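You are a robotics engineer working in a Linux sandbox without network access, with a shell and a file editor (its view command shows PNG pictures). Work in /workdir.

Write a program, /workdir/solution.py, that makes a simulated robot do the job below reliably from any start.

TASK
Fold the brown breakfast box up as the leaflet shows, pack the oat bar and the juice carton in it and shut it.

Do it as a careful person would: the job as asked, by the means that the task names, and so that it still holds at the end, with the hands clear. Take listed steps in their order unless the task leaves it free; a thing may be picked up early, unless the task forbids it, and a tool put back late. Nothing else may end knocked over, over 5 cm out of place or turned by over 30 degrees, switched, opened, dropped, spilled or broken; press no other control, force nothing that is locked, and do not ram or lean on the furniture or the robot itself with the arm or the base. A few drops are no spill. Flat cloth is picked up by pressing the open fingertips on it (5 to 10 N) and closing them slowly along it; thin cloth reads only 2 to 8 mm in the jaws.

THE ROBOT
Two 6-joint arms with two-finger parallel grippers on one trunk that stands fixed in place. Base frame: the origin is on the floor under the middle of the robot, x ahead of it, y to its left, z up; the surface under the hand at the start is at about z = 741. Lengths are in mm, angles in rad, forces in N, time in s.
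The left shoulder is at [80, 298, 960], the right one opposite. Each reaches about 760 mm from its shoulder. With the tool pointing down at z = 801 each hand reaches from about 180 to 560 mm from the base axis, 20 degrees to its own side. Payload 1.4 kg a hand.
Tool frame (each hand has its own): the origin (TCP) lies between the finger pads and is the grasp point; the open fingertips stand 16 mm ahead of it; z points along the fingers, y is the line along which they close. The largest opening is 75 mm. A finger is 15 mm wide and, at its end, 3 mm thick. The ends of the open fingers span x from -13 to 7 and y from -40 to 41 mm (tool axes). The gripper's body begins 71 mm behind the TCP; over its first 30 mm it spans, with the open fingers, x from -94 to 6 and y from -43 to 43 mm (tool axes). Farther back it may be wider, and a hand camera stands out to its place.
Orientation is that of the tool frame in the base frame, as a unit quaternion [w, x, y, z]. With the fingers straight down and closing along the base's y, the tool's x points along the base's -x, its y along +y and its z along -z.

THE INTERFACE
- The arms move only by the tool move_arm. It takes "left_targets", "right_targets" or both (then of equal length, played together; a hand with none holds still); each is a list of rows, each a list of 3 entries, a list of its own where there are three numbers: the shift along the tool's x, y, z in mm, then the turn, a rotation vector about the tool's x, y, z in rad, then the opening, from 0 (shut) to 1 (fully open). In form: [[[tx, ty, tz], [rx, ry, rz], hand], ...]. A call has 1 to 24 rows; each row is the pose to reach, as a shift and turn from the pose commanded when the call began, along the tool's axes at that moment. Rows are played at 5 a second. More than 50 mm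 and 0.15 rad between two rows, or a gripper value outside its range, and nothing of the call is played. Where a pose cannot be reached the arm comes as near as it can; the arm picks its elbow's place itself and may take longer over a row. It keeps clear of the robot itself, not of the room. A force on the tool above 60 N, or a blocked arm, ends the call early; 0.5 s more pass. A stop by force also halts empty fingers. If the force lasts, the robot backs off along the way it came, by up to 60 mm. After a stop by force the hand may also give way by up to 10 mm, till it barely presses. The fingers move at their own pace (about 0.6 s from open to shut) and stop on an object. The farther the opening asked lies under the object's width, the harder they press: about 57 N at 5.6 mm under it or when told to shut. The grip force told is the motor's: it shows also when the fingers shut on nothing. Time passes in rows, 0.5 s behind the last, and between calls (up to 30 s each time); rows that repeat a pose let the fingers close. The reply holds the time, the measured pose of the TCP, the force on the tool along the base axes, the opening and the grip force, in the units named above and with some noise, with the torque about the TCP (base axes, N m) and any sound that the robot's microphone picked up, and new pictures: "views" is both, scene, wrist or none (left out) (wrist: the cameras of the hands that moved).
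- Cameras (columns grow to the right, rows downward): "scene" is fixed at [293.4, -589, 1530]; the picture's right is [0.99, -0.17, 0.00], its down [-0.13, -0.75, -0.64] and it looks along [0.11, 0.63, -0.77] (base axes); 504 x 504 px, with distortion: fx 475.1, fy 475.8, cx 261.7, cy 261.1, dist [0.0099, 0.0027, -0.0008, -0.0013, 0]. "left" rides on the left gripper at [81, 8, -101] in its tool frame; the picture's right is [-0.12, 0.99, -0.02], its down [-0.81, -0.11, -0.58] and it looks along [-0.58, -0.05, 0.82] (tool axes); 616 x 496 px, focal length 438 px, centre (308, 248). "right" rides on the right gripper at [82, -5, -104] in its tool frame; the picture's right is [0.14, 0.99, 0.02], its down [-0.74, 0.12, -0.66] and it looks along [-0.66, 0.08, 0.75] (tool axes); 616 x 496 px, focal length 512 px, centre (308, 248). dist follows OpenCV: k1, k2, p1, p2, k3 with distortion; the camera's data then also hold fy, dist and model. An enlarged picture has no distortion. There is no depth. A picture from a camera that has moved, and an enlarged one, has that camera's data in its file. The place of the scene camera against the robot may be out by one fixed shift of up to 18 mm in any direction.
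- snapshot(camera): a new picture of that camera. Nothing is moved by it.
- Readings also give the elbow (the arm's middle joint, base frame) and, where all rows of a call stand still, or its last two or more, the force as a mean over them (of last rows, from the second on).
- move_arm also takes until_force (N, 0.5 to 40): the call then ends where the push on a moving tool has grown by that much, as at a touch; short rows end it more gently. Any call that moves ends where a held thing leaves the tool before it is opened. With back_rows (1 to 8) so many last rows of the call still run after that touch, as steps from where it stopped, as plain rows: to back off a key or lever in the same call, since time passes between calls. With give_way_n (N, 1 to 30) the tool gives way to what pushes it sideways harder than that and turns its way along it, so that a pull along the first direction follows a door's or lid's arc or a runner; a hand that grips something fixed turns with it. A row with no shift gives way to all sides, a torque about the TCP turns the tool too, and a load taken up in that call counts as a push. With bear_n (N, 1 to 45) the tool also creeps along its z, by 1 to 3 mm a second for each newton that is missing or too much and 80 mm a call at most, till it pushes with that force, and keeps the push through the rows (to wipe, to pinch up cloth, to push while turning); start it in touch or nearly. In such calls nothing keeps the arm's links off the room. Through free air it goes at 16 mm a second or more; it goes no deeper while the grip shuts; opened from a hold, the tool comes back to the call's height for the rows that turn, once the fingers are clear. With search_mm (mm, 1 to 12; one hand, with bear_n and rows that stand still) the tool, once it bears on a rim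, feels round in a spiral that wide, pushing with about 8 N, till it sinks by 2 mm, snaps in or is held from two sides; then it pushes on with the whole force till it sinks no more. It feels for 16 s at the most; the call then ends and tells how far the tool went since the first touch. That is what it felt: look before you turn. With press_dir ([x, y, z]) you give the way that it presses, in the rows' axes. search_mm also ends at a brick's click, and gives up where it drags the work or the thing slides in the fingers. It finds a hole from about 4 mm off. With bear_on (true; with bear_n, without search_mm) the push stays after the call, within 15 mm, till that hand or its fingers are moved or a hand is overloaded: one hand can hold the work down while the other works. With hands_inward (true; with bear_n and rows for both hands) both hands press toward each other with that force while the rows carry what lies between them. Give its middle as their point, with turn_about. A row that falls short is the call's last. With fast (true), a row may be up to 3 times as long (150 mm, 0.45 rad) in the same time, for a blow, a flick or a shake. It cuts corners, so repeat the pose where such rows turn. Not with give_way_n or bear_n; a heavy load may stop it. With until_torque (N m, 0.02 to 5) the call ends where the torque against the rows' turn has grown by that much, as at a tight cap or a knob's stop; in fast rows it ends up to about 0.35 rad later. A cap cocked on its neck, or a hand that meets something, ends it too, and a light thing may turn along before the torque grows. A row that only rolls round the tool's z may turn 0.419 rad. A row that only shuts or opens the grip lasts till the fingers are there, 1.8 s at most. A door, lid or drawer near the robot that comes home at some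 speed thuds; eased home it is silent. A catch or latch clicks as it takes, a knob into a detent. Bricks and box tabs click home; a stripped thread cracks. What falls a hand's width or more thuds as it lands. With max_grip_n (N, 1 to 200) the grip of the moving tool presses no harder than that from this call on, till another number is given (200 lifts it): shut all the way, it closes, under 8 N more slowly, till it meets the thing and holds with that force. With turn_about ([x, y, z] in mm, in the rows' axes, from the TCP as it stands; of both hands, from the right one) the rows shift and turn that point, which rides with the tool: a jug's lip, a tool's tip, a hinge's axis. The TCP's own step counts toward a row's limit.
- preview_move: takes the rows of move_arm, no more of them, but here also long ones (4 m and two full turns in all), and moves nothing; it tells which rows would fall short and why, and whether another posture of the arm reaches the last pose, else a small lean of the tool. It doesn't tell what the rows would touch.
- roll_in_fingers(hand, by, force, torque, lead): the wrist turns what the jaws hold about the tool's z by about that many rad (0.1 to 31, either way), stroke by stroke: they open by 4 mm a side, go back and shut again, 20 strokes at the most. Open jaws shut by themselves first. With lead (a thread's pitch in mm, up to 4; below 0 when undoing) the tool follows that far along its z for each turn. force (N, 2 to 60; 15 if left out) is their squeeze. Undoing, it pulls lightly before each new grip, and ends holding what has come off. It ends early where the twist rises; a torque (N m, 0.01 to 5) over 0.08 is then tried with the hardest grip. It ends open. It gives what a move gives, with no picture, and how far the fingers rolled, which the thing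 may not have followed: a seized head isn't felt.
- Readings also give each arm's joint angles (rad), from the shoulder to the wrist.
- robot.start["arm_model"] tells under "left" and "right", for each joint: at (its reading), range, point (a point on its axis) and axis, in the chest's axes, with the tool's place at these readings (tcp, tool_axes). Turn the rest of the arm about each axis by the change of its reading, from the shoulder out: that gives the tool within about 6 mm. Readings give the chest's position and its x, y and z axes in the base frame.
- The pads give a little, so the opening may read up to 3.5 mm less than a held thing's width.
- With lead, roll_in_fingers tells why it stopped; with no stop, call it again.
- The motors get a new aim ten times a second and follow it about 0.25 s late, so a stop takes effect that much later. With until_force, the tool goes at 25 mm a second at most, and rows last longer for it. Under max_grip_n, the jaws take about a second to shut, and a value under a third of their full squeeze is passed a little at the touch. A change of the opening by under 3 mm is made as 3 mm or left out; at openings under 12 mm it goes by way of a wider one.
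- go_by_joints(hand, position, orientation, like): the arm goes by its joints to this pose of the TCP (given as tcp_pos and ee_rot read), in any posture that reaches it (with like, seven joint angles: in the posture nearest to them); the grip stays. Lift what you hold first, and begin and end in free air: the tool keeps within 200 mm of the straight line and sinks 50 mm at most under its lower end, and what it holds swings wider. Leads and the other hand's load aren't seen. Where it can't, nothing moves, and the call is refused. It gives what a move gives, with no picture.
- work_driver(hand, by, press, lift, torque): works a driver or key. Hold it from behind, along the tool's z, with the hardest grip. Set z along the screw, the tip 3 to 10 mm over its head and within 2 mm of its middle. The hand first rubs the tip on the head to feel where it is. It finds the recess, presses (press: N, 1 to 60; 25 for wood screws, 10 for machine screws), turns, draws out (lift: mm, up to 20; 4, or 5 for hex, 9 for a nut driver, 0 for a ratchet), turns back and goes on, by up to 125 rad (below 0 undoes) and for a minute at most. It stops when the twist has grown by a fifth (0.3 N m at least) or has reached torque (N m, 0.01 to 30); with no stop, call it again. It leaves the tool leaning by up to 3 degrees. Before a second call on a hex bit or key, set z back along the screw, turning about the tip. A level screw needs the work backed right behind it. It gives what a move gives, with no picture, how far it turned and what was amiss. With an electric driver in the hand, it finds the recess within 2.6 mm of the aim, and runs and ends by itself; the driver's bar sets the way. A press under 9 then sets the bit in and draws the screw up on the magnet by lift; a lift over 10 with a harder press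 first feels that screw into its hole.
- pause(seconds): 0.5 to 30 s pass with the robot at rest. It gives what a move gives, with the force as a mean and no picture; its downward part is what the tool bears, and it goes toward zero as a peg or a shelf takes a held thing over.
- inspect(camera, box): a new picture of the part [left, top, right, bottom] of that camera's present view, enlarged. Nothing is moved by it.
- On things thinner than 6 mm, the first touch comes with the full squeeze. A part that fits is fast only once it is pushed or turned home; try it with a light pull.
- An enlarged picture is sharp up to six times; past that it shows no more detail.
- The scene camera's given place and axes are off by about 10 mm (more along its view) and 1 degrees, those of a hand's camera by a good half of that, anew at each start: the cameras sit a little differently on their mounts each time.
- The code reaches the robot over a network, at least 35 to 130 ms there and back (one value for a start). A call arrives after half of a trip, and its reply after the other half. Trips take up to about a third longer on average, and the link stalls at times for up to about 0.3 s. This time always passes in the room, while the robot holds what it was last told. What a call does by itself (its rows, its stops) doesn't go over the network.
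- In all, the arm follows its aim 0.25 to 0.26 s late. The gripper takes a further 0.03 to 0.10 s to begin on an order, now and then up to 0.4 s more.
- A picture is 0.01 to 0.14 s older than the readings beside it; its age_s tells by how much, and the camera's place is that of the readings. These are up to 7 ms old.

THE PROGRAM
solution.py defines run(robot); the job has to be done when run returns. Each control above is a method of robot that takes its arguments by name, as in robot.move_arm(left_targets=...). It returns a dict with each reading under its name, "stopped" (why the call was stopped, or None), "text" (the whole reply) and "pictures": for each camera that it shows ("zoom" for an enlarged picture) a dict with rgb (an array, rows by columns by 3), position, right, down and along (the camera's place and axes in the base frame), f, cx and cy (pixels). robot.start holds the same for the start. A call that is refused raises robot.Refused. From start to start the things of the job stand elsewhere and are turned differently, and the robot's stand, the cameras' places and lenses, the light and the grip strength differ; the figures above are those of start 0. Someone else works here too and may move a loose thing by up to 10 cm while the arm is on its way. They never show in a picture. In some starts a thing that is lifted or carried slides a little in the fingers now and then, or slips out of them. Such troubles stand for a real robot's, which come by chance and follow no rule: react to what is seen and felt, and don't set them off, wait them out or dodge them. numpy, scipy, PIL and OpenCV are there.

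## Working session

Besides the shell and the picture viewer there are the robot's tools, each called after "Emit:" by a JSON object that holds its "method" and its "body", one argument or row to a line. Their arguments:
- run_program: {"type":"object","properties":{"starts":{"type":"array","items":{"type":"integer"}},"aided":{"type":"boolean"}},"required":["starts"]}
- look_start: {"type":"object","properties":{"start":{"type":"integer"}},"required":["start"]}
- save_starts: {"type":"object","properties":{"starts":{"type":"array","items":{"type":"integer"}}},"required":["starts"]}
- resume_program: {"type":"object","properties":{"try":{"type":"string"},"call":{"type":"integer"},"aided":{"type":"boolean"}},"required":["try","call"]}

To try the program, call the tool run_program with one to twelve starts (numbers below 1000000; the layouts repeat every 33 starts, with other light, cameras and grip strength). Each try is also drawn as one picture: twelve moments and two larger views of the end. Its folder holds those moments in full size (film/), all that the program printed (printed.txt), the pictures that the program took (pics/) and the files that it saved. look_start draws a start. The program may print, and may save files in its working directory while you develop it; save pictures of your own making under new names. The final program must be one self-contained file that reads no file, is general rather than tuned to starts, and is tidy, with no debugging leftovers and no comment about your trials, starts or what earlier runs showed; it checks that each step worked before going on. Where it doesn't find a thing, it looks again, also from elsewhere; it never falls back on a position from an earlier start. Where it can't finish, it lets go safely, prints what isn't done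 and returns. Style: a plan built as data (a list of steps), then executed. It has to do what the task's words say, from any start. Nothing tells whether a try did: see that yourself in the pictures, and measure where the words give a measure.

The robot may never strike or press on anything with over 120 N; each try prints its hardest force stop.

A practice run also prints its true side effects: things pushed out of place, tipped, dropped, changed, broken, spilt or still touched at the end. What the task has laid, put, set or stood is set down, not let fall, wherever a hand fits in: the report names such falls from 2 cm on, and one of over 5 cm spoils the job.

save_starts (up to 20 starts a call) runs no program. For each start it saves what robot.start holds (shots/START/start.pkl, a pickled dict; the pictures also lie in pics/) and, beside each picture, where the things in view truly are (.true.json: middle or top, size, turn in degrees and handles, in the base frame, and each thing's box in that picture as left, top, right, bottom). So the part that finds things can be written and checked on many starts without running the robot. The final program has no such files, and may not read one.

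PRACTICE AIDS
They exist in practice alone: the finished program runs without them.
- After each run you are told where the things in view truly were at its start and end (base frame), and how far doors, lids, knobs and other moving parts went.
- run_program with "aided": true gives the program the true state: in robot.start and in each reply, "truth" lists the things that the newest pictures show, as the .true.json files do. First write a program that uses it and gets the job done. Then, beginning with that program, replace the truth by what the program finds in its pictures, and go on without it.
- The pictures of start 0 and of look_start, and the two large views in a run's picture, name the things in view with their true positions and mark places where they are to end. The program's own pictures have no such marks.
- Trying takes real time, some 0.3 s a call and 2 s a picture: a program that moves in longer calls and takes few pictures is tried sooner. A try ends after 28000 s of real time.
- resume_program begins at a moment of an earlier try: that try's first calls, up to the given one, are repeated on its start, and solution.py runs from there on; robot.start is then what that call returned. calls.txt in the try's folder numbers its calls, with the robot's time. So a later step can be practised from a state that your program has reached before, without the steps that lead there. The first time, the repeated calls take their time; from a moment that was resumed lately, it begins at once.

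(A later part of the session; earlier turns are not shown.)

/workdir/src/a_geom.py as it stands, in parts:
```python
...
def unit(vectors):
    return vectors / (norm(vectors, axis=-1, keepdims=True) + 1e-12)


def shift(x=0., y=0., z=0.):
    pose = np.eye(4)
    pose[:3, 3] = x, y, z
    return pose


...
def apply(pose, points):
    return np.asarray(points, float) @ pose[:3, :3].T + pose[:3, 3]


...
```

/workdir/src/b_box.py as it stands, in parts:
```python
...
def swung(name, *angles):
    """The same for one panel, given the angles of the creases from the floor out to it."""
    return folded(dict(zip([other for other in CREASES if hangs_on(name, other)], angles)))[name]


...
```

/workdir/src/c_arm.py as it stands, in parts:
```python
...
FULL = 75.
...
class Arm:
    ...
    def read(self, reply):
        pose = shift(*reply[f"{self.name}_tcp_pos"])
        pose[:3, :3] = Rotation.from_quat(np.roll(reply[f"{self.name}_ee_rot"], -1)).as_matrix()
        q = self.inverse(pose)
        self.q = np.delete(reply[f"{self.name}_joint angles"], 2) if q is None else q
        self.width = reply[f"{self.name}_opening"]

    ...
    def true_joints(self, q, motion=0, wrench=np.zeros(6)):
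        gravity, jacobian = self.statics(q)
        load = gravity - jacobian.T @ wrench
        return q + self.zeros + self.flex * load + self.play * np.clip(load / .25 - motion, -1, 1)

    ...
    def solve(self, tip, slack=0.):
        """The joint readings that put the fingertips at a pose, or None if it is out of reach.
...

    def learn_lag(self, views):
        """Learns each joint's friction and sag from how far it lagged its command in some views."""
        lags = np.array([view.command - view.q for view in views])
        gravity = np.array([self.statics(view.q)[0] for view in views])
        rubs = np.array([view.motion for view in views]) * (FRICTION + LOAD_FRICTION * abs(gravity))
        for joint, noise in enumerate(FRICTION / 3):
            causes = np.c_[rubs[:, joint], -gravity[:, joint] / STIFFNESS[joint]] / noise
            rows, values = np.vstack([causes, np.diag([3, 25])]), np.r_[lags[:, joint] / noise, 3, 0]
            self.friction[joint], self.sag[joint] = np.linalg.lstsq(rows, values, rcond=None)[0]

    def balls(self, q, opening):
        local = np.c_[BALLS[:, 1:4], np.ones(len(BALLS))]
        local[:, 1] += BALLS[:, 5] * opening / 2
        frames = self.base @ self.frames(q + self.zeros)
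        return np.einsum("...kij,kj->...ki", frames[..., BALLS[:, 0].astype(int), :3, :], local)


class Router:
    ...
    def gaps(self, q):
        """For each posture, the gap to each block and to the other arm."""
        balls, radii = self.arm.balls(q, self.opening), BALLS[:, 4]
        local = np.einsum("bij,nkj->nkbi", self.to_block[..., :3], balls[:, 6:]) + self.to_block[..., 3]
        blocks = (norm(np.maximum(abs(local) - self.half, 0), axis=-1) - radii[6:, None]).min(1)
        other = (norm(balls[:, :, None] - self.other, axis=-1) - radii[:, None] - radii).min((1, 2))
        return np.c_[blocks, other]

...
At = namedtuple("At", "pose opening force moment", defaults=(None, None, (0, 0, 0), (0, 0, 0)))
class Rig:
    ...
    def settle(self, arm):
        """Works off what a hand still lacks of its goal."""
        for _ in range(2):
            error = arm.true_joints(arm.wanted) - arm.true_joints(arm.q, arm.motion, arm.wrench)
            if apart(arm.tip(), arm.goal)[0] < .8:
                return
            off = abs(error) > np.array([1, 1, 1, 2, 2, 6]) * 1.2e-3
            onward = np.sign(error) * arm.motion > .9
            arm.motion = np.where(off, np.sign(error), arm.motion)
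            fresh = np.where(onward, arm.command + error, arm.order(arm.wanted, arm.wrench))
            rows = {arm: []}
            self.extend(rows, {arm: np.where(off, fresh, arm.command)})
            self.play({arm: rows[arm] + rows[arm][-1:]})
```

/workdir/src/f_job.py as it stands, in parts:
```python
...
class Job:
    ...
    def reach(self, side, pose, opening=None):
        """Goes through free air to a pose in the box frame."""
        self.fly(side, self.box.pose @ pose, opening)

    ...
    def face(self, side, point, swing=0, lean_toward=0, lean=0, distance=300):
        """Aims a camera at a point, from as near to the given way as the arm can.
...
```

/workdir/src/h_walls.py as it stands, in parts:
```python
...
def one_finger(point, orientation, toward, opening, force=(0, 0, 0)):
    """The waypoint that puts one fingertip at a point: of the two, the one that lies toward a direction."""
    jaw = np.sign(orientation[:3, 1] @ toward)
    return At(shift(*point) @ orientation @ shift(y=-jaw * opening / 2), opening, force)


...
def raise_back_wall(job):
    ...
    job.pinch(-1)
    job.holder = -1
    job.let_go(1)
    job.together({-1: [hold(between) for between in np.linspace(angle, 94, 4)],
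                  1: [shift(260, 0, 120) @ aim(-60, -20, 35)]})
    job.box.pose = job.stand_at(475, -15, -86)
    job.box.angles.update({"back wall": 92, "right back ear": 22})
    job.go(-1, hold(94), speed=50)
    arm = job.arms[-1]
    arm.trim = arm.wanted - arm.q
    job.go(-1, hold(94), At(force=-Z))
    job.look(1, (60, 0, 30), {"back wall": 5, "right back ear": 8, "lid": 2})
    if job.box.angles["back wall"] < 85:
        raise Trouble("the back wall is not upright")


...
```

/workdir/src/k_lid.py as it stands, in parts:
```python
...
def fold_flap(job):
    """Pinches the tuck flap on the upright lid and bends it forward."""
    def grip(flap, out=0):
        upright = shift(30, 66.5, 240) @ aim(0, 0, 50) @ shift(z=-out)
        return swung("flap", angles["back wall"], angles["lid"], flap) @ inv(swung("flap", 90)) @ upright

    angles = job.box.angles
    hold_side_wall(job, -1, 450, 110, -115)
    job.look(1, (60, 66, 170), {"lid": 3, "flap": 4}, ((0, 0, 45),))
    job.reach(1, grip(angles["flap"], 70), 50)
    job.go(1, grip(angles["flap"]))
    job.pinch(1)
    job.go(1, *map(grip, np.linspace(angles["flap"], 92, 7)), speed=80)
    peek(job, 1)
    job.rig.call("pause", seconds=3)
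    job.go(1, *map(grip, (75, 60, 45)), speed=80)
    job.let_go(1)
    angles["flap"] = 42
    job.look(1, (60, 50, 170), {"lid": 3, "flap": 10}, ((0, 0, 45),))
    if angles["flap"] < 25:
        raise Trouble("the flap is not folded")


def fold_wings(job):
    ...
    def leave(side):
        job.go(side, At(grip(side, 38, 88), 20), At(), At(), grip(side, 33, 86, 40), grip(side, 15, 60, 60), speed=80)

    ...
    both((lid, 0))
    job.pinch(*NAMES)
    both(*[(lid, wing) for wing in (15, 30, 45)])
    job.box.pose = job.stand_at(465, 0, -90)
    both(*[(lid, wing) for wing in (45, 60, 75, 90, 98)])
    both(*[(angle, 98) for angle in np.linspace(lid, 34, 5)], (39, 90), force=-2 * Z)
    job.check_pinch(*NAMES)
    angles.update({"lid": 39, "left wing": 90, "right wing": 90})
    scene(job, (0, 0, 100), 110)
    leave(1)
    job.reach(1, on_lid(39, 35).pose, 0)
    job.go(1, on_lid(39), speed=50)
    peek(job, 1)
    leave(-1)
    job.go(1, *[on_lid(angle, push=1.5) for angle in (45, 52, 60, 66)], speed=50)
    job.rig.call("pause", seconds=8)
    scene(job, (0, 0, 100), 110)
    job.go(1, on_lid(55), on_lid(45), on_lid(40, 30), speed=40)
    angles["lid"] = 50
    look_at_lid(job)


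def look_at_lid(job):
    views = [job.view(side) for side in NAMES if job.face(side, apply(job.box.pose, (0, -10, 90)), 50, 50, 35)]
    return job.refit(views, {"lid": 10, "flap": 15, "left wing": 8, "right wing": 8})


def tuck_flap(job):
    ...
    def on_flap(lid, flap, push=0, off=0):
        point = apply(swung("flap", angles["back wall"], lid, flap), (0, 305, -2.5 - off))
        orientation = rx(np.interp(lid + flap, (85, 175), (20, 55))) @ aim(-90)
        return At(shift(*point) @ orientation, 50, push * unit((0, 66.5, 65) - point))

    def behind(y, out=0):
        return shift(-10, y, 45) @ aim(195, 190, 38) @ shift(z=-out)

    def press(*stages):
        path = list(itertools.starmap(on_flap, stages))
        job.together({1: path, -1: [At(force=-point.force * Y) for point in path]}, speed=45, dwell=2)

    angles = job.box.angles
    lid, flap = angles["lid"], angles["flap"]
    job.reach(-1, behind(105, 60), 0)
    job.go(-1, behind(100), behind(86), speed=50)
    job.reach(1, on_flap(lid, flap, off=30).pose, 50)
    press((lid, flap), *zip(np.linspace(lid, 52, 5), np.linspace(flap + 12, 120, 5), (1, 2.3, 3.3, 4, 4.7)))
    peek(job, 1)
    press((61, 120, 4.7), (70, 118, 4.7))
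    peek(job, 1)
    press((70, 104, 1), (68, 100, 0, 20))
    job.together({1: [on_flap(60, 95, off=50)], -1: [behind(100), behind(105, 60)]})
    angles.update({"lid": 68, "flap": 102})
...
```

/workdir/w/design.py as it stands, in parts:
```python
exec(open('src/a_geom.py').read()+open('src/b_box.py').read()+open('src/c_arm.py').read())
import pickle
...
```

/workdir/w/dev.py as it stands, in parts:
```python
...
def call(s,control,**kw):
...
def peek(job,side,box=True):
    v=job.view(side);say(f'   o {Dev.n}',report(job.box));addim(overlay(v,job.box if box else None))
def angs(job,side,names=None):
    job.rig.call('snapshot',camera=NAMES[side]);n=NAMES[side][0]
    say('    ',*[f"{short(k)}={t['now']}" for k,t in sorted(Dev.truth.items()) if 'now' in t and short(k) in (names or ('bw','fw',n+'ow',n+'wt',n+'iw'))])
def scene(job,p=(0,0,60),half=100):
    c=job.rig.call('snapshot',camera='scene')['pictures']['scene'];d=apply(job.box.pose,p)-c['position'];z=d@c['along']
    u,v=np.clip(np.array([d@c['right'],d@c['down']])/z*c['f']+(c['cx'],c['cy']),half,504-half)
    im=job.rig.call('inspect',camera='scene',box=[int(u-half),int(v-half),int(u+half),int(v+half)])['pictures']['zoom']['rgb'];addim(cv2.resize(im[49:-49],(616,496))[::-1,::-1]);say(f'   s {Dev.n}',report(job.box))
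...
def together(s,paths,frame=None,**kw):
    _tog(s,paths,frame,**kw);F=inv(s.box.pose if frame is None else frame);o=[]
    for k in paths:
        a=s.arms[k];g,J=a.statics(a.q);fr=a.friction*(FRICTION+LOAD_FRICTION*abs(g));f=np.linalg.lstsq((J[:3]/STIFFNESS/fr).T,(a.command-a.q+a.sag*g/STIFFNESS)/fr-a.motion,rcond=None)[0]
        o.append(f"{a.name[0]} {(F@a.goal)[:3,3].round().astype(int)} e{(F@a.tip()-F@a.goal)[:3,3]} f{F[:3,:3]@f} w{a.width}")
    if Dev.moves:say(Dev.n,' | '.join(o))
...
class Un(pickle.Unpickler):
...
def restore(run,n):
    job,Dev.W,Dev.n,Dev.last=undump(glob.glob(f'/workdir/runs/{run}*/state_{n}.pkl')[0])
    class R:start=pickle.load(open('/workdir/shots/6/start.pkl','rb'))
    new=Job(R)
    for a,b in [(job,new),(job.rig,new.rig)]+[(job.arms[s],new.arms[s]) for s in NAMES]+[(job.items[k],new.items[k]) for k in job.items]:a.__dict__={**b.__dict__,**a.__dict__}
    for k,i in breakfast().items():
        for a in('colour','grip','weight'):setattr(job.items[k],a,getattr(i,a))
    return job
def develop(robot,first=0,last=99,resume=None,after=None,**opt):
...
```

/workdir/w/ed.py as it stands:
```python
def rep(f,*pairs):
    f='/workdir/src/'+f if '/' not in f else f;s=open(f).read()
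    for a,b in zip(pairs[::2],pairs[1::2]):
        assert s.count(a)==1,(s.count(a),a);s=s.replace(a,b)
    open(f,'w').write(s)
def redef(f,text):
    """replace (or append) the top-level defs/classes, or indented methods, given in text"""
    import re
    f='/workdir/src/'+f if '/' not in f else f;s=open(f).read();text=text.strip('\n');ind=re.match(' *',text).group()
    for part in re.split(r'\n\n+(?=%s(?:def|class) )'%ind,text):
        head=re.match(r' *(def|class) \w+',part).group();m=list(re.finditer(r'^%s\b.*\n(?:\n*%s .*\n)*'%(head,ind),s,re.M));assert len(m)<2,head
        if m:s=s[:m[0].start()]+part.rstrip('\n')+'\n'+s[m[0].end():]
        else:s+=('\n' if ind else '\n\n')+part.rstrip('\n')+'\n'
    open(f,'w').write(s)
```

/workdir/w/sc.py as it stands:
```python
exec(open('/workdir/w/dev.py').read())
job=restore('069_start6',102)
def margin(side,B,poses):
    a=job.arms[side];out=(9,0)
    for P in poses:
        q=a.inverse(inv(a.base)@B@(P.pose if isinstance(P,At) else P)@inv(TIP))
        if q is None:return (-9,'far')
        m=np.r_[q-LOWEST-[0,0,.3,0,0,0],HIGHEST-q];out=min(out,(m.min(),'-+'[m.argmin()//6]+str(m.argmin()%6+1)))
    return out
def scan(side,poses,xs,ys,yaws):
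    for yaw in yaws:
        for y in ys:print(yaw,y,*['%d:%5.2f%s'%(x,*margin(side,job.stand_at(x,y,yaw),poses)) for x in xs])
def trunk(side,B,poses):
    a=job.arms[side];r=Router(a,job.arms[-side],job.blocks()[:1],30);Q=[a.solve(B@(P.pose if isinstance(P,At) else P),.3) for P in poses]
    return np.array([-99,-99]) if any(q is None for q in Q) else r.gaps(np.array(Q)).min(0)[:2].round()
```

```bash
cd /workdir && w/lg
```

```text
079_start6
== 342: 19 fold the tuck flap
344 l [-105 -5 35] e[1.8 -4.7 -1.1] f[-0.3 1.7 -1.5] w21.6
347 l [-105 -5 35] e[1. -1.1 -1.5] f[0. -0.9 1.3] w8.9
348 l [-105 -5 35] e[1.1 -0.9 -1.5] f[0.1 -1.7 0.3] w8.9
 # 350 0.96/241 moved [0.9 -6. -0.1] -0.5 ERR [-0.4 0.2 -0.1] -0.2 rwt=90(86) liw=90(94)
 # 352 0.71/194 moved [2.2 -0.3 -0.2] -0.1 ERR [1.8 0. -0.3] -0.2 rwt=90(86) liw=90(94)
354 r [30 68 240] e[0.2 -0.7 -4.2] f[1.1 -0.2 1.1] w50.0
355 r [30 68 240] e[-2.3 1.3 -0.5] f[1.2 -0.4 0.7] w2.2
356 r [30 29 199] e[-2.6 -4.2 -1.2] f[-0.4 1.2 0.3] w2.2
 o 357 ERR [1.9 -1. -0.3] -0.6 flap=1(89) rwt=90(86)
359 r [30 41 229] e[-2.2 1. 1.1] f[1.3 -0.8 0. ] w2.2
360 r [415 31 999] e[-0.2 3.3 3.1] f[1.2 0.3 -0.8] w25.1
 # 362 0.74/212 moved [0.6 -0.9 -0.2] 0.2 ERR [2.7 -1.9 -0.6] -0.7 flap=45 rwt=90(86)
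== 362: 20 fold the wings into the box
364 l [-105 -5 35] e[-2.3 -0.6 0.1] f[0.7 1.1 -2. ] w21.6
367 l [-105 -5 35] e[-0.9 -1.5 -1.6] f[-0.3 -0.8 1.1] w8.6
368 l [-105 -5 35] e[-0.3 -1.6 -1.8] f[-0.6 -1.2 -0.3] w8.6
 # 370 0.99/256 moved [-0. -6.9 -0.5] 0.0 ERR [0.7 -1. -0.5] -0.2 rwt=90(86) liw=90(94)
371 l [348 105 844] e[2.2 -1.7 0.4] f[-1.8 0.9 2.1] w29.7
 # 373 0.92/249 moved [-0.7 0.1 -0. ] -0.1 ERR [-0. -0.9 -0.5] -0.3 rwt=90(86) lwt=90(86)
 # 375 0.89/272 moved [-0.3 0.5 0.2] 0.2 ERR [-0.4 -0.1 -0.3] 0.0 rwt=90(86) lwt=90(86)
378 r [143 67 151] e[-0.3 -2.1 -1.6] f[0.1 0.4 0.4] w50.0 | l [-143 67 151] e[-0.5 -4.4 -1. ] f[0.1 0.4 0.1] w50.0
379 r [143 67 151] e[-0.2 -0.1 -2.2] f[0.3 0. 0.8] w2.2 | l [-143 67 151] e[-0.4 0.1 -1.5] f[-0.2 -0.3 0.5] w2.2
380 r [129 34 151] e[0.9 -3. -1.2] f[-0.7 1.1 -1. ] w2.2 | l [-129 34 151] e[-0.4 -2.4 -0.1] f[0.6 1.1 -1.1] w2.2
381 r [90 21 151] e[-1.8 0.8 1.7] f[0.1 0. -0.1] w2.2 | l [-90 21 151] e[-4.4 4.6 1.8] f[0.2 -2.7 2.3] w2.2
382 r [97 -18 106] e[-3.4 0.8 4.6] f[-0.1 2. -3.7] w2.2 | l [-97 -18 106] e[-2. 0.3 3.9] f[0.6 1.2 -3.2] w2.2
 !! 384 ['2.29 times; it has an f, cx and cy of its own'] 
 s 384 ERR [3.1 1.6 0. ] 0.3 lid=39(34) rwt=90(86) riw=90(94) lwt=90(86)
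385 r [141 -36 171] e[1.7 8.7 10.8] f[-0.9 -0.5 -1.8] w20.0
387 r [55 2 162] e[0.3 7.6 5.1] f[-0.3 -0.7 -1. ] w0.0
 o 388 ERR [3.1 1.6 0. ] 0.3 lid=39(34) flap=44(39) rwt=90(86) riw=90(94) rw=90(86) lwt=90(86)
389 l [-141 -36 171] e[-2.6 9.8 12.3] f[1.2 -0.6 -1.7] w20.2
390 r [55 -32 122] e[-2.5 16. 10.9] f[-0.2 -1.5 -2.9] w0.0
 !! 393 ['2.29 times; it has an f, cx and cy of its own'] 
 s 393 ERR [2.9 1.6 0. ] 0.4 lid=39(56) flap=44(39) rwt=90(86) riw=90(94) lwt=90(86)
394 r [55 24 179] e[-0.6 1.9 0.8] f[0.3 -0.5 0.4] w0.0
 # 399 0.87/513 moved [-3.4 -3. -0.2] -0.4 ERR [-0.4 -1.4 -0.2] -0.1 lid=45(45) flap=40(39) rwt=90(86) riw=90(94) rw=86(88) lwt=90(86) lw=87(88)
== 399: 21 tuck the flap in
401 l [-10 86 45] e[0.4 -0.4 3.7] f[-0.2 -0.1 0.8] w0.0
 !! 402 ['right hand out of reach, approached as far as the arm can: row 20 (row 20: the arm would meet the other arm; short by 4.0 mm and 0.035 rad)'] 
TROUBLE 402 a move was stopped: out of reach ['tuck_flap:100', 'reach:40', 'fly:36']
```

View /workdir/w/m.png

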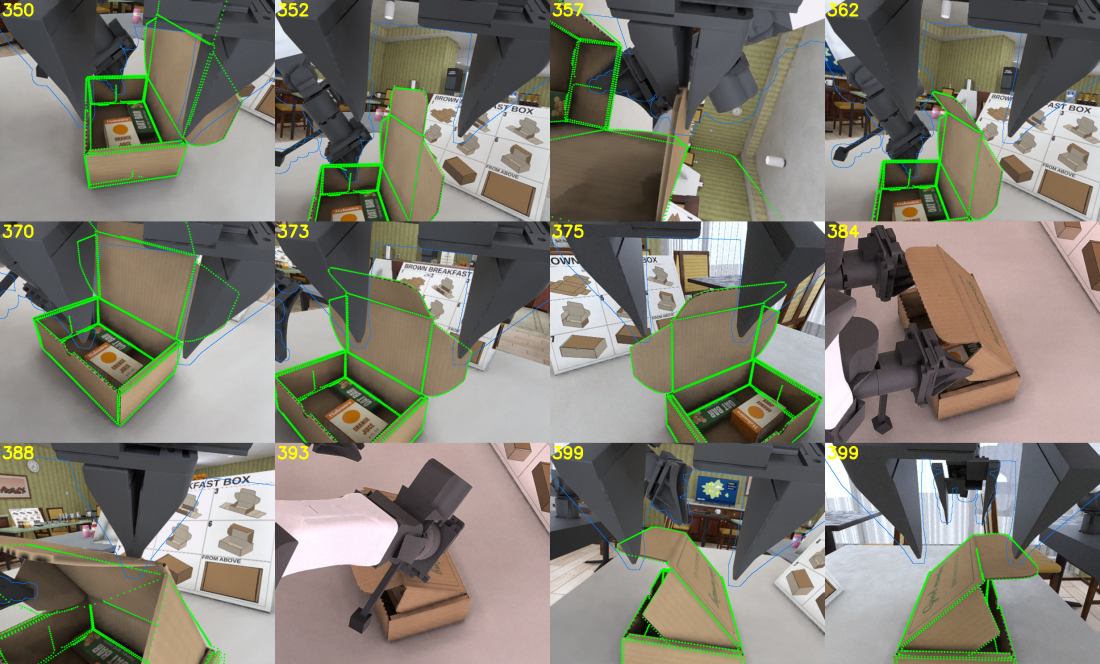

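```bash
cd /workdir && cat > /tmp/a.py <<'E'
exec(open('/workdir/w/sc.py').read())
job=restore('079','last');R,L=job.arms[1],job.arms[-1]
def gap(qr,ql,o=50):
    d=norm(R.balls(qr,o)[:,None]-L.balls(ql,0),axis=-1)-BALLS[:,4]-BALLS[:,4:5];i,j=np.unravel_index(d.argmin(),d.shape);return round(d.min()),BALLS[i,:4],BALLS[j,:4]
print(gap(R.q,L.q))
B=job.box.pose
def on_flap(lid,flap,off,l0,x=0):
    return shift(*apply(swung("flap",90,lid,flap),(x,305,-2.5-off)))@rx(np.interp(lid+flap,(85,175),(l0,55)))@aim(-90)
for l0 in(20,35,45):
  for X0,a in((-10,(195,190,38)),(-10,(190,185,50)),(-25,(190,185,50)),(-10,(185,182,58))):
    ql=L.solve(B@shift(X0,86,45)@aim(*a))
    print(l0,X0,a,margin(-1,B,[shift(X0,105,45)@aim(*a)]),None if ql is None else [gap(R.solve(B@on_flap(*w,l0)),ql)[0] for w in((42,36,30),(45,40,0),(50,80,0),(52,120,0),(70,118,0))])
E
python /tmp/a.py
```

```text
(31, array([  6., -82.,  12., -65.]), array([  2., 205.,   0.,  60.]))
20 -10 (195, 190, 38) (np.float64(0.5009507330790037), '-3') [24, 21, 30, 58, 82]
20 -10 (190, 185, 50) (np.float64(0.6688573044167221), '-3') [57, 50, 53, 77, 96]
20 -25 (190, 185, 50) (np.float64(0.6992693213145023), '-3') [69, 59, 63, 87, 105]
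20 -10 (185, 182, 58) (np.float64(0.5989481460469898), '-5') [79, 67, 68, 88, 105]
35 -10 (195, 190, 38) (np.float64(0.5009507330790037), '-3') [37, 30, 45, 60, 82]
35 -10 (190, 185, 50) (np.float64(0.6688573044167221), '-3') [66, 55, 65, 78, 96]
35 -25 (190, 185, 50) (np.float64(0.6992693213145023), '-3') [75, 64, 75, 88, 105]
35 -10 (185, 182, 58) (np.float64(0.5989481460469898), '-5') [81, 69, 76, 89, 105]
45 -10 (195, 190, 38) (np.float64(0.5009507330790037), '-3') [45, 39, 53, 61, 82]
45 -10 (190, 185, 50) (np.float64(0.6688573044167221), '-3') [68, 62, 73, 79, 96]
45 -25 (190, 185, 50) (np.float64(0.6992693213145023), '-3') [77, 71, 82, 88, 105]
45 -10 (185, 182, 58) (np.float64(0.5989481460469898), '-5') [81, 76, 84, 90, 105]
```

```bash
cd /workdir && python - <<'E'
exec(open('w/ed.py').read())
rep('c_arm.py','return np.c_[blocks, other]','return np.c_[blocks, other - 18]')
rep('k_lid.py','shift(-10, y, 45) @ aim(195, 190, 38)','shift(-5, y, 50) @ aim(190, 185, 50)','(20, 55)','(35, 55)','behind(86)','behind(83)',
'''    scene(job, (0, 0, 100), 110)
    leave(1)''','    leave(1)','''    scene(job, (0, 0, 100), 110)
''','','''    peek(job, 1)
    leave(-1)''','    leave(-1)','''    peek(job, 1)
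    job.rig.call("pause", seconds=3)''','''    job.rig.call("pause", seconds=3)''')
E
cat > solution.py <<'E'
exec(open('/workdir/w/dev.py').read())
def run(robot):develop(robot,first=21,resume=('079',399),keep=1,items=0)
E
python w/dry.py | grep -v hold_side
```

```text
== 399: 21 tuck the flap in
  gap 401 l ['tuck_flap:95'] bw:1f34@1.0 lid:1f34@1.0
  gap 404 r ['press:90'] flap:-11f58@0.8
  gap 404 l ['press:90'] bw:-1f34@0.9 lid:-1f34@0.9
   o 405 
  gap 406 r ['press:90'] fw:4f10@0.8 flap:-13f68@0.1
  gap 406 l ['press:90'] bw:-1f34@0.8 lid:-1f34@0.8
   o 407 
  gap 408 r ['press:90'] fw:-1f2@0.3 flap:-9f68@0.4
  gap 408 l ['press:90'] bw:-1f34@0.1 lid:-1f34@0.1
  gap 409 r ['tuck_flap:102'] trunk:17cam@0.5
  gap 409 l ['tuck_flap:102'] bw:5f41@0.1 lid:5f41@0.1
   # 414 0.97/529 moved [0.3 0.1 0. ] 0.0  lid=68 flap=102 lw=82
== 414: 22 press the lid shut
  gap 417 r ['press_lid:115'] lid:-9f41@0.9 flap:-6f34@0.9
   o 419 
  gap 420 r ['press_lid:118'] lid:-9f41@0.4 flap:-7f34@0.6
   # 424 0.88/640 moved [0.1 0.1 0.5] -0.1  lid=86 flap=96
== 424: end
done 4s
```

Emit:
{"method": "resume_program", "body": {
  "try": "079_start6",
  "call": 399,
  "aided": true
}}

```text
start 6: the program ran to its end; ended at 1008 s after 16 calls; force stops 0; side effects: none; picture: runs/080_start6/film.png
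truly, at the start (base frame, mm): brown breakfast box middle [405.0, 51.0, 734.0], turned -86.0 degrees; oat bar middle [398.0, 422.0, 742.0], turned -111.0 degrees; brown breakfast box inside top [409.0, 51.0, 735.0], turned -86.0 degrees; juice carton middle [639.0, -189.0, 748.0], turned -176.0 degrees; brown breakfast box left front ear middle [297.0, 179.0, 734.0], turned to -0.0 degrees (shut 90.0, open 0.0); brown breakfast box left outer wall middle [396.0, 194.0, 734.0], turned to 0.0 degrees (shut 90.0, open 0.0); brown breakfast box left wall top middle [393.0, 231.0, 734.0], turned to 0.0 degrees (shut 90.0, open 0.0); brown breakfast box left inner wall middle [391.0, 269.0, 734.0], turned to 0.0 degrees (shut 90.0, open 0.0); brown breakfast box front wall middle [304.0, 45.0, 734.0], turned to 0.0 degrees (shut 90.0, open 0.0); brown breakfast box left back ear middle [496.0, 192.0, 734.0], turned to 0.0 degrees (shut 90.0, open 0.0); brown breakfast box back wall middle [506.0, 57.0, 734.0], turned to -0.0 degrees (shut 90.0, open 0.0); brown breakfast box right inner wall middle [418.0, -167.0, 734.0], turned to 0.0 degrees (shut 90.0, open 0.0); brown breakfast box right front ear middle [314.0, -90.0, 734.0], turned to -0.0 degrees (shut 90.0, open 0.0); brown breakfast box right outer wall middle [414.0, -92.0, 734.0], turned to 0.0 degrees (shut 90.0, open 0.0); brown breakfast box right wall top middle [416.0, -130.0, 734.0], turned to 0.0 degrees (shut 90.0, open 0.0); brown breakfast box left lid wing middle [598.0, 186.0, 734.0], turned to 0.0 degrees (shut 90.0, open 0.0)
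truly, at the end (base frame, mm): brown breakfast box middle [500.0, -15.0, 734.0], turned -68.0 degrees; oat bar middle [524.0, 28.0, 745.0], turned 111.0 degrees; brown breakfast box inside top [504.0, -14.0, 735.0], turned -68.0 degrees; juice carton middle [502.0, -52.0, 751.0], turned 25.0 degrees; brown breakfast box tuck flap middle [470.0, -27.0, 907.0], turned to 71.0 degrees (shut 90.0, open 0.0); brown breakfast box right lid wing middle [545.0, -104.0, 846.0], turned to 85.5 degrees (shut 90.0, open 0.0); brown breakfast box right wall top middle [539.0, -113.0, 803.0], turned to 85.8 degrees (shut 90.0, open 0.0); brown breakfast box lid middle [529.0, -3.0, 859.0], turned to 30.3 degrees (shut 90.0, open 0.0); brown breakfast box right inner wall middle [537.0, -109.0, 769.0], turned to 93.6 degrees (shut 90.0, open 0.0); brown breakfast box right outer wall middle [540.0, -116.0, 769.0], turned to 89.6 degrees (shut 90.0, open 0.0); brown breakfast box front wall middle [438.0, -40.0, 768.0], turned to 89.5 degrees (shut 90.0, open 0.0); brown breakfast box left lid wing middle [472.0, 80.0, 846.0], turned to 86.2 degrees (shut 90.0, open 0.0); brown breakfast box back wall middle [561.0, 9.0, 769.0], turned to 90.9 degrees (shut 90.0, open 0.0); brown breakfast box left wall top middle [461.0, 83.0, 803.0], turned to 85.9 degrees (shut 90.0, open 0.0); brown breakfast box left inner wall middle [462.0, 79.0, 769.0], turned to 93.5 degrees (shut 90.0, open 0.0); brown breakfast box left outer wall middle [460.0, 86.0, 769.0], turned to 89.6 degrees (shut 90.0, open 0.0)
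truly, parts that move: brown breakfast box left front ear turns from 90 (shut) to 0 (open) degrees: -0 at the start, -0 to 89.6 on the way, 89.6 at the end; brown breakfast box left outer wall turns from 90 (shut) to 0 (open) degrees: 0 at the start, 0 to 89.9 on the way, 89.6 at the end; brown breakfast box left wall top turns from 90 (shut) to 0 (open) degrees: 0 at the start, 0 to 87.1 on the way, 85.9 at the end; brown breakfast box left inner wall turns from 90 (shut) to 0 (open) degrees: 0 at the start, 0 to 93.8 on the way, 93.5 at the end; brown breakfast box front wall turns from 90 (shut) to 0 (open) degrees: 0 at the start, 0 to 89.5 on the way, 89.5 at the end; brown breakfast box left back ear turns from 90 (shut) to 0 (open) degrees: 0 at the start, 0 to 89.6 on the way, 89.6 at the end; brown breakfast box back wall turns from 90 (shut) to 0 (open) degrees: -0 at the start, -0 to 91.1 on the way, 90.9 at the end; brown breakfast box right inner wall turns from 90 (shut) to 0 (open) degrees: 0 at the start, 0 to 93.6 on the way, 93.6 at the end
TROUBLE 415 the right arm cannot reach [523.   4. 925.] ['press_lid:114', 'reach:40', 'fly:36']
```

```bash
cd /workdir && w/lg
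```

```text
080_start6
== 399: 21 tuck the flap in
401 l [-5 83 50] e[-0.1 -1.8 2.6] f[-0.5 -0.2 1.1] w0.0
404 r [0 -46 110] e[1.7 0.7 -3.5] f[-0. 4.1 -1.8] w50.0 | l [-5 83 50] e[1.2 -1.8 2. ] f[-1.4 -5.1 1.2] w0.0
 o 405 ERR [-0.1 1.9 -0.2] -1.5 lid=45(41) flap=40(124) rwt=90(86) riw=90(94) lwt=90(86)
406 r [0 -55 74] e[-1. 13.9 12.2] f[-0.2 2. -0.8] w50.0 | l [-5 83 50] e[1.5 -1.8 2.4] f[-1.3 -5.3 1.1] w0.0
 o 407 ERR [-0.1 1.9 -0.2] -1.5 lid=45(41) flap=40(129) rwt=90(86) riw=90(94) lwt=90(86)
408 r [0 -86 84] e[0.6 1.9 0.8] f[-0.5 0.6 -1.6] w50.0 | l [-5 83 50] e[0.7 -2.4 2. ] f[-0.9 -0.4 1.3] w0.0
409 r [0 -113 120] e[-4. 0.8 6.4] f[-0.1 1. -1.4] w50.0 | l [-51 101 89] e[-3.2 3.4 2.7] f[1. 0.1 -1.2] w0.0
 # 414 0.66/447 moved [12.3 27.6 0.2] 20.9 ERR [-2.3 2.7 -0. ] -1.7 lid=30(30) flap=113(71) rwt=90(86) riw=90(94) rw=80(86) lwt=90(86)
== 414: 22 press the lid shut
TROUBLE 415 the right arm cannot reach [523. 4. 925.] ['press_lid:114', 'reach:40', 'fly:36']
```

View /workdir/w/m.png

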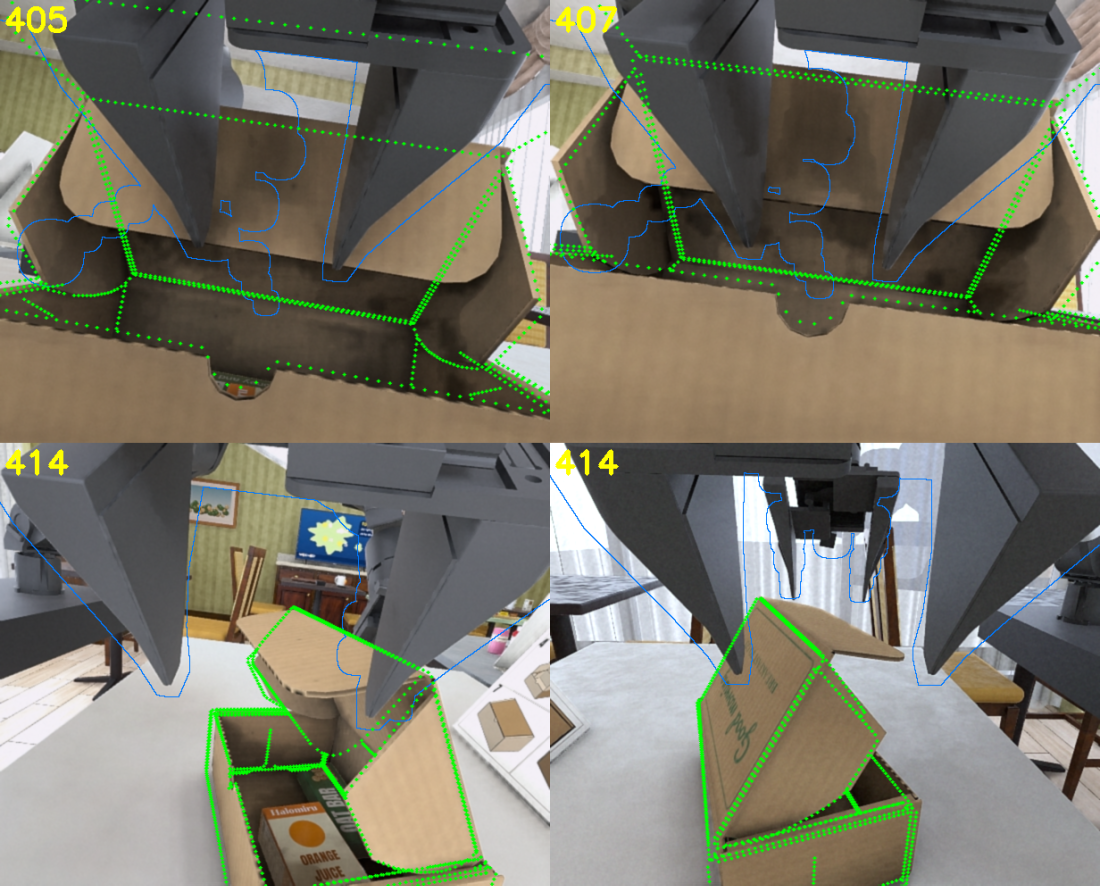

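```bash
cd /workdir && python - <<'E'
exec(open('w/ed.py').read())
redef('k_lid.py','''
def tuck_flap(job):
    """Squeezes the flap under the half-shut lid, one finger on each, and takes both down behind the front wall."""
    def astride(lid, flap, push=0, out=0, opening=None):
        fold = swung("flap", angles["back wall"], lid, flap)
        orientation = rx(max(lid + flap / 2 - 90, 0)) @ aim(0, 0, 25)
        opening = opening or min(86 * cos(flap / 2) + 3 + max(0, 105 - flap) / 2, FULL)
        at = one_finger(apply(fold, (0, 308, 0)), orientation, -Y, opening, push * unit(np.array([0, .05, -1])))
        return at._replace(pose=at.pose @ shift(z=-out))

    angles = job.box.angles
    lid, flap = angles["lid"], angles["flap"]
    job.face(-1, apply(job.box.pose, (-40, -20, 90)), 50, 50, 35)
    job.reach(1, astride(lid, flap, out=40).pose, FULL)
    stages = zip(np.linspace(lid, 49, 7), np.linspace(flap, 128, 7), (0, 1, 2, 2, 2, 2, 2))
    for stage in stages:
        job.go(1, astride(*stage), speed=45)
        angs(job, -1, ("lid", "flap"))
    peek(job, -1)
    job.go(1, astride(54, 128, 4), astride(62, 126, 5), astride(70, 122, 5), speed=45, dwell=3)
    peek(job, -1)
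    job.go(1, astride(70, 102, opening=70), astride(66, 96, out=20, opening=FULL), astride(66, 96, out=70), speed=60)
    angles.update({"lid": 68, "flap": 102})
    look_at_lid(job)
''')
E
python w/dry.py | grep -v hold_side | head -24
```

```text
== 399: 21 tuck the flap in
  gap 402 r ['tuck_flap:90'] flap:-2f2@1.0
    
  gap 404 r ['tuck_flap:90'] flap:-4f14@1.0
    
  gap 406 r ['tuck_flap:90'] flap:-5f23@1.0
    
  gap 408 r ['tuck_flap:90'] lid:4f2@1.0 flap:-7f34@0.8
    
  gap 410 r ['tuck_flap:90'] lid:-3f2@1.0 flap:-9f49@1.0
    
  gap 412 r ['tuck_flap:90'] lid:-4f7@0.8 flap:-11f58@1.0
    
  gap 414 r ['tuck_flap:90'] lid:-4f10@0.5 flap:-12f58@0.2
    
   o 416 
  gap 417 r ['tuck_flap:93'] fw:5f18@0.6 lid:-10f49@0.2 flap:-13f68@0.1
   o 418 
  gap 419 r ['tuck_flap:95'] fw:-1f10@0.1 lid:-11f58@0.1 flap:-11f58@0.1
   # 423 0.97/529 moved [0.3 0.1 0. ] 0.0  lid=68 flap=102 lw=82
== 423: 22 press the lid shut
  gap 426 r ['press_lid:108'] lid:-9f41@0.9 flap:-6f34@0.9
   o 428 
  gap 429 r ['press_lid:111'] lid:-9f41@0.4 flap:-7f34@0.6
```

Emit:
{"method": "resume_program", "body": {
  "try": "079_start6",
  "call": 399,
  "aided": true
}}

```text
start 6: the program ran to its end; ended at 1032 s after 35 calls; force stops 0; side effects: none; picture: runs/081_start6/film.png
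truly, at the start (base frame, mm): brown breakfast box middle [405.0, 51.0, 734.0], turned -86.0 degrees; oat bar middle [398.0, 422.0, 742.0], turned -111.0 degrees; brown breakfast box inside top [409.0, 51.0, 735.0], turned -86.0 degrees; juice carton middle [639.0, -189.0, 748.0], turned -176.0 degrees; brown breakfast box left front ear middle [297.0, 179.0, 734.0], turned to -0.0 degrees (shut 90.0, open 0.0); brown breakfast box left outer wall middle [396.0, 194.0, 734.0], turned to 0.0 degrees (shut 90.0, open 0.0); brown breakfast box left wall top middle [393.0, 231.0, 734.0], turned to 0.0 degrees (shut 90.0, open 0.0); brown breakfast box left inner wall middle [391.0, 269.0, 734.0], turned to 0.0 degrees (shut 90.0, open 0.0); brown breakfast box front wall middle [304.0, 45.0, 734.0], turned to 0.0 degrees (shut 90.0, open 0.0); brown breakfast box left back ear middle [496.0, 192.0, 734.0], turned to 0.0 degrees (shut 90.0, open 0.0); brown breakfast box back wall middle [506.0, 57.0, 734.0], turned to -0.0 degrees (shut 90.0, open 0.0); brown breakfast box right inner wall middle [418.0, -167.0, 734.0], turned to 0.0 degrees (shut 90.0, open 0.0); brown breakfast box right front ear middle [314.0, -90.0, 734.0], turned to -0.0 degrees (shut 90.0, open 0.0); brown breakfast box right outer wall middle [414.0, -92.0, 734.0], turned to 0.0 degrees (shut 90.0, open 0.0); brown breakfast box right wall top middle [416.0, -130.0, 734.0], turned to 0.0 degrees (shut 90.0, open 0.0); brown breakfast box left lid wing middle [598.0, 186.0, 734.0], turned to 0.0 degrees (shut 90.0, open 0.0)
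truly, at the end (base frame, mm): brown breakfast box middle [503.0, 2.0, 734.0], turned -94.0 degrees; juice carton middle [486.0, -31.0, 751.0], turned -1.0 degrees; brown breakfast box right wall top middle [496.0, -103.0, 803.0], turned to 85.8 degrees (shut 90.0, open 0.0); brown breakfast box right lid wing middle [491.0, -95.0, 796.0], turned to 88.8 degrees (shut 90.0, open 0.0); brown breakfast box left wall top middle [511.0, 107.0, 803.0], turned to 85.9 degrees (shut 90.0, open 0.0); brown breakfast box left lid wing middle [505.0, 100.0, 796.0], turned to 88.8 degrees (shut 90.0, open 0.0); brown breakfast box right outer wall middle [496.0, -106.0, 769.0], turned to 89.6 degrees (shut 90.0, open 0.0); brown breakfast box right inner wall middle [496.0, -99.0, 769.0], turned to 93.6 degrees (shut 90.0, open 0.0); brown breakfast box lid middle [506.0, 2.0, 821.0], turned to 73.2 degrees (shut 90.0, open 0.0); brown breakfast box left outer wall middle [511.0, 111.0, 769.0], turned to 89.6 degrees (shut 90.0, open 0.0); brown breakfast box left inner wall middle [511.0, 103.0, 769.0], turned to 93.5 degrees (shut 90.0, open 0.0); brown breakfast box tuck flap middle [416.0, 9.0, 826.0], turned to 39.3 degrees (shut 90.0, open 0.0); brown breakfast box front wall middle [438.0, 7.0, 768.0], turned to 91.1 degrees (shut 90.0, open 0.0); brown breakfast box back wall middle [569.0, -2.0, 769.0], turned to 91.1 degrees (shut 90.0, open 0.0); leaflet middle [849.0, 74.0, 865.0], turned -87.0 degrees
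truly, parts that move: brown breakfast box left front ear turns from 90 (shut) to 0 (open) degrees: -0 at the start, -0 to 89.6 on the way, 89.6 at the end; brown breakfast box left outer wall turns from 90 (shut) to 0 (open) degrees: 0 at the start, 0 to 89.6 on the way, 89.6 at the end; brown breakfast box left wall top turns from 90 (shut) to 0 (open) degrees: 0 at the start, 0 to 85.9 on the way, 85.9 at the end; brown breakfast box left inner wall turns from 90 (shut) to 0 (open) degrees: 0 at the start, 0 to 93.5 on the way, 93.5 at the end; brown breakfast box front wall turns from 90 (shut) to 0 (open) degrees: 0 at the start, 0 to 91.1 on the way, 91.1 at the end; brown breakfast box left back ear turns from 90 (shut) to 0 (open) degrees: 0 at the start, 0 to 0 on the way, 0 at the end; brown breakfast box back wall turns from 90 (shut) to 0 (open) degrees: -0 at the start, -0 to 91.1 on the way, 91.1 at the end; brown breakfast box right inner wall turns from 90 (shut) to 0 (open) degrees: 0 at the start, 0 to 93.6 on the way, 93.6 at the end
done 68s
```

```bash
cd /workdir && w/lg
```

```text
081_start6
== 399: 21 tuck the flap in
402 r [0 -32 166] e[2.4 -1.6 -2.4] f[-0.3 0.1 0.4] w75.1
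 flap=46.0 lid=44.9
404 r [0 -33 153] e[1. -1.6 -3.7] f[0.3 -0.1 0.6] w75.1
 flap=58.0 lid=47.0
406 r [0 -31 141] e[1.2 -3.6 -2.3] f[0.4 0.2 0.1] w75.1
 flap=66.6 lid=48.7
408 r [0 -26 131] e[1. -10. -5.1] f[0.5 1. 0.1] w75.1
 flap=71.8 lid=52.4
410 r [0 -25 126] e[3.3 -16.6 -8.5] f[0.1 1.9 -1.1] w62.1
 flap=63.1 lid=62.9
412 r [0 -22 122] e[3.3 -19.9 -7.3] f[-1. 3.6 -4.2] w50.2
 flap=67.3 lid=65.5
414 r [0 -18 120] e[1.9 -18. -11.7] f[0.2 2.4 -1.4] w40.5
 flap=62.8 lid=69.6
 o 416 ERR [1.4 -22. -0.2] 1.8 lid=45(70) flap=40(63) rwt=90(86) riw=90(94) lwt=90(86)
417 r [0 -32 86] e[6.4 -15.4 -18.2] f[0.5 1. -2.2] w44.6
 o 418 ERR [1.4 -22. -0.2] 1.8 lid=45(86) flap=40(57) rwt=90(86) riw=90(94) lwt=90(86)
419 r [30 -64 153] e[-0.5 1.1 0.1] f[-0.1 0. -0.2] w64.8
 # 423 1.00/544 moved [-1.8 28.1 -0.2] -3.3 ERR [0.3 -1.1 -0.4] -0.2 lid=69(69) flap=50(50) rwt=90(86) riw=90(94) rw=81(89) lwt=90(86) lw=83(89)
== 423: 22 press the lid shut
427 r [0 -49 71] e[0.9 -0.8 6.7] f[-0.5 0.6 -13.3] w59.7
 o 429 ERR [0.3 -1.1 -0.4] -0.2 lid=69(88) flap=50(31) rwt=90(86) riw=90(94) rw=81(89) lwt=90(86) lw=83(89)
430 r [0 -51 131] e[-7.6 6.2 7.5] f[0.7 -0.6 -1.4] w59.7
 # 434 0.98/566 moved [0.3 1. 0.6] 0.0 ERR [0.6 -0.1 0.1] -0.2 flap=40(39) rwt=90(86) riw=90(94) rw=78(89) lwt=90(86) lw=79(89)
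== 434: end
done 68s
```

View /workdir/w/m.png

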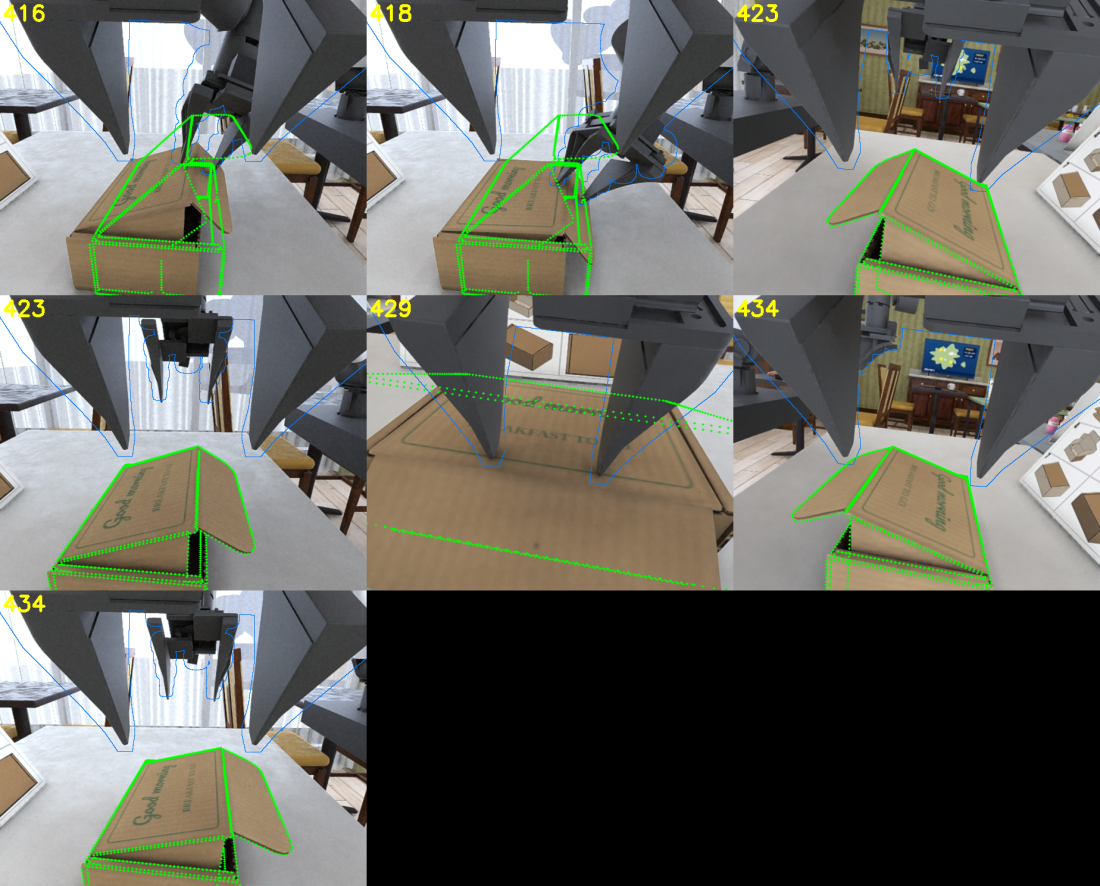

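```bash
cd /workdir && python - <<'E'
exec(open('w/ed.py').read())
rep('c_arm.py','''    def learn_lag(self, views):''','''    def lack(self):
        """What the joints still lack of the posture that is wanted."""
        return self.true_joints(self.wanted) - self.true_joints(self.q, self.motion, self.wrench)

    def insist(self, share=.7):
        """Makes the next commands lead by more, where something holds the hand back."""
        self.trim = np.clip(self.trim + share * self.lack(), -.12, .12)

    def learn_lag(self, views):''','''arm.true_joints(arm.wanted) - arm.true_joints(arm.q, arm.motion, arm.wrench)
            if apart''','''arm.lack()
            if apart''')
rep('h_walls.py','''    arm = job.arms[-1]
    arm.trim = arm.wanted - arm.q
''','''    job.arms[-1].insist(1)
''')
redef('k_lid.py','''
def tuck_flap(job):
    """One finger bends the flap under the half-shut lid; the other then takes the lid down with it.

    The left hand backs the box meanwhile.
    """
    def astride(lid, flap, opening=FULL, push=0, down=0, out=0):
        point = apply(swung("flap", angles["back wall"], lid, flap), (0, 306, 0))
        orientation = rx(np.clip(lid + flap / 2 - 88, 10, 40)) @ aim(0, 0, 25)
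        at = one_finger(point, orientation, -Y, opening, push * unit((0, 66.5, 70) - point) - down * Z)
        return at._replace(pose=at.pose @ shift(z=-out))

    def behind(y, out=0):
        return shift(12, y, 50) @ aim(190, 185, 52) @ shift(z=-out)

    def press(*stage):
        at = astride(*stage)
        job.together({1: [at], -1: [At(force=-at.force * Y)]}, speed=50, dwell=1)
        angs(job, 1, ("lid", "flap"))

    angles = job.box.angles
    lid, flap = angles["lid"], angles["flap"]
    job.reach(-1, behind(105, 60), 0)
    job.go(-1, behind(100), behind(82), speed=50)
    job.reach(1, astride(lid, flap, out=35).pose, FULL)
    for angle, bend in zip(np.linspace(lid, 46, 7), np.linspace(flap, 122, 7)):
        press(angle, bend, FULL, min((bend - flap) / 11, 4.5))
        for arm in job.arms.values():
            arm.insist()
    peek(job, 1)
    for stage in ((48, 126, 43, 4.5, 1), (55, 126, 42, 3.5, 2.5), (63, 124, 43, 3, 3), (71, 120, 45, 3, 3)):
        press(*stage)
        job.arms[1].insist()
    peek(job, 1)
    for arm in job.arms.values():
        arm.trim = np.zeros(6)
    press(70, 102, 70)
    job.together({1: [astride(66, 96, out=20), astride(66, 96, out=70)], -1: [behind(100), behind(105, 60)]}, speed=80)
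    angles.update({"lid": 68, "flap": 102})
    look_at_lid(job)
''')
E
python w/dry.py | grep -v hold_side | grep -v "^ *$" | grep -i "arm\|TROUBLE\|joint\|trunk\|Error"
```

```text
  gap 411 r ['press:91'] flap:-7f41@0.5 arm:13@0.2
  gap 411 l ['press:91'] bw:-2f34@0.5 lid:-2f34@0.5 arm:13@0.2
  gap 413 r ['press:91'] flap:-7f49@0.5 arm:8@0.2
  gap 413 l ['press:91'] bw:-2f34@0.5 lid:-2f34@0.5 arm:8@0.2
  gap 415 r ['press:91'] flap:-10f49@0.2 arm:6@0.2
  gap 415 l ['press:91'] bw:-2f34@0.2 lid:-2f34@0.2 arm:6@0.2
```

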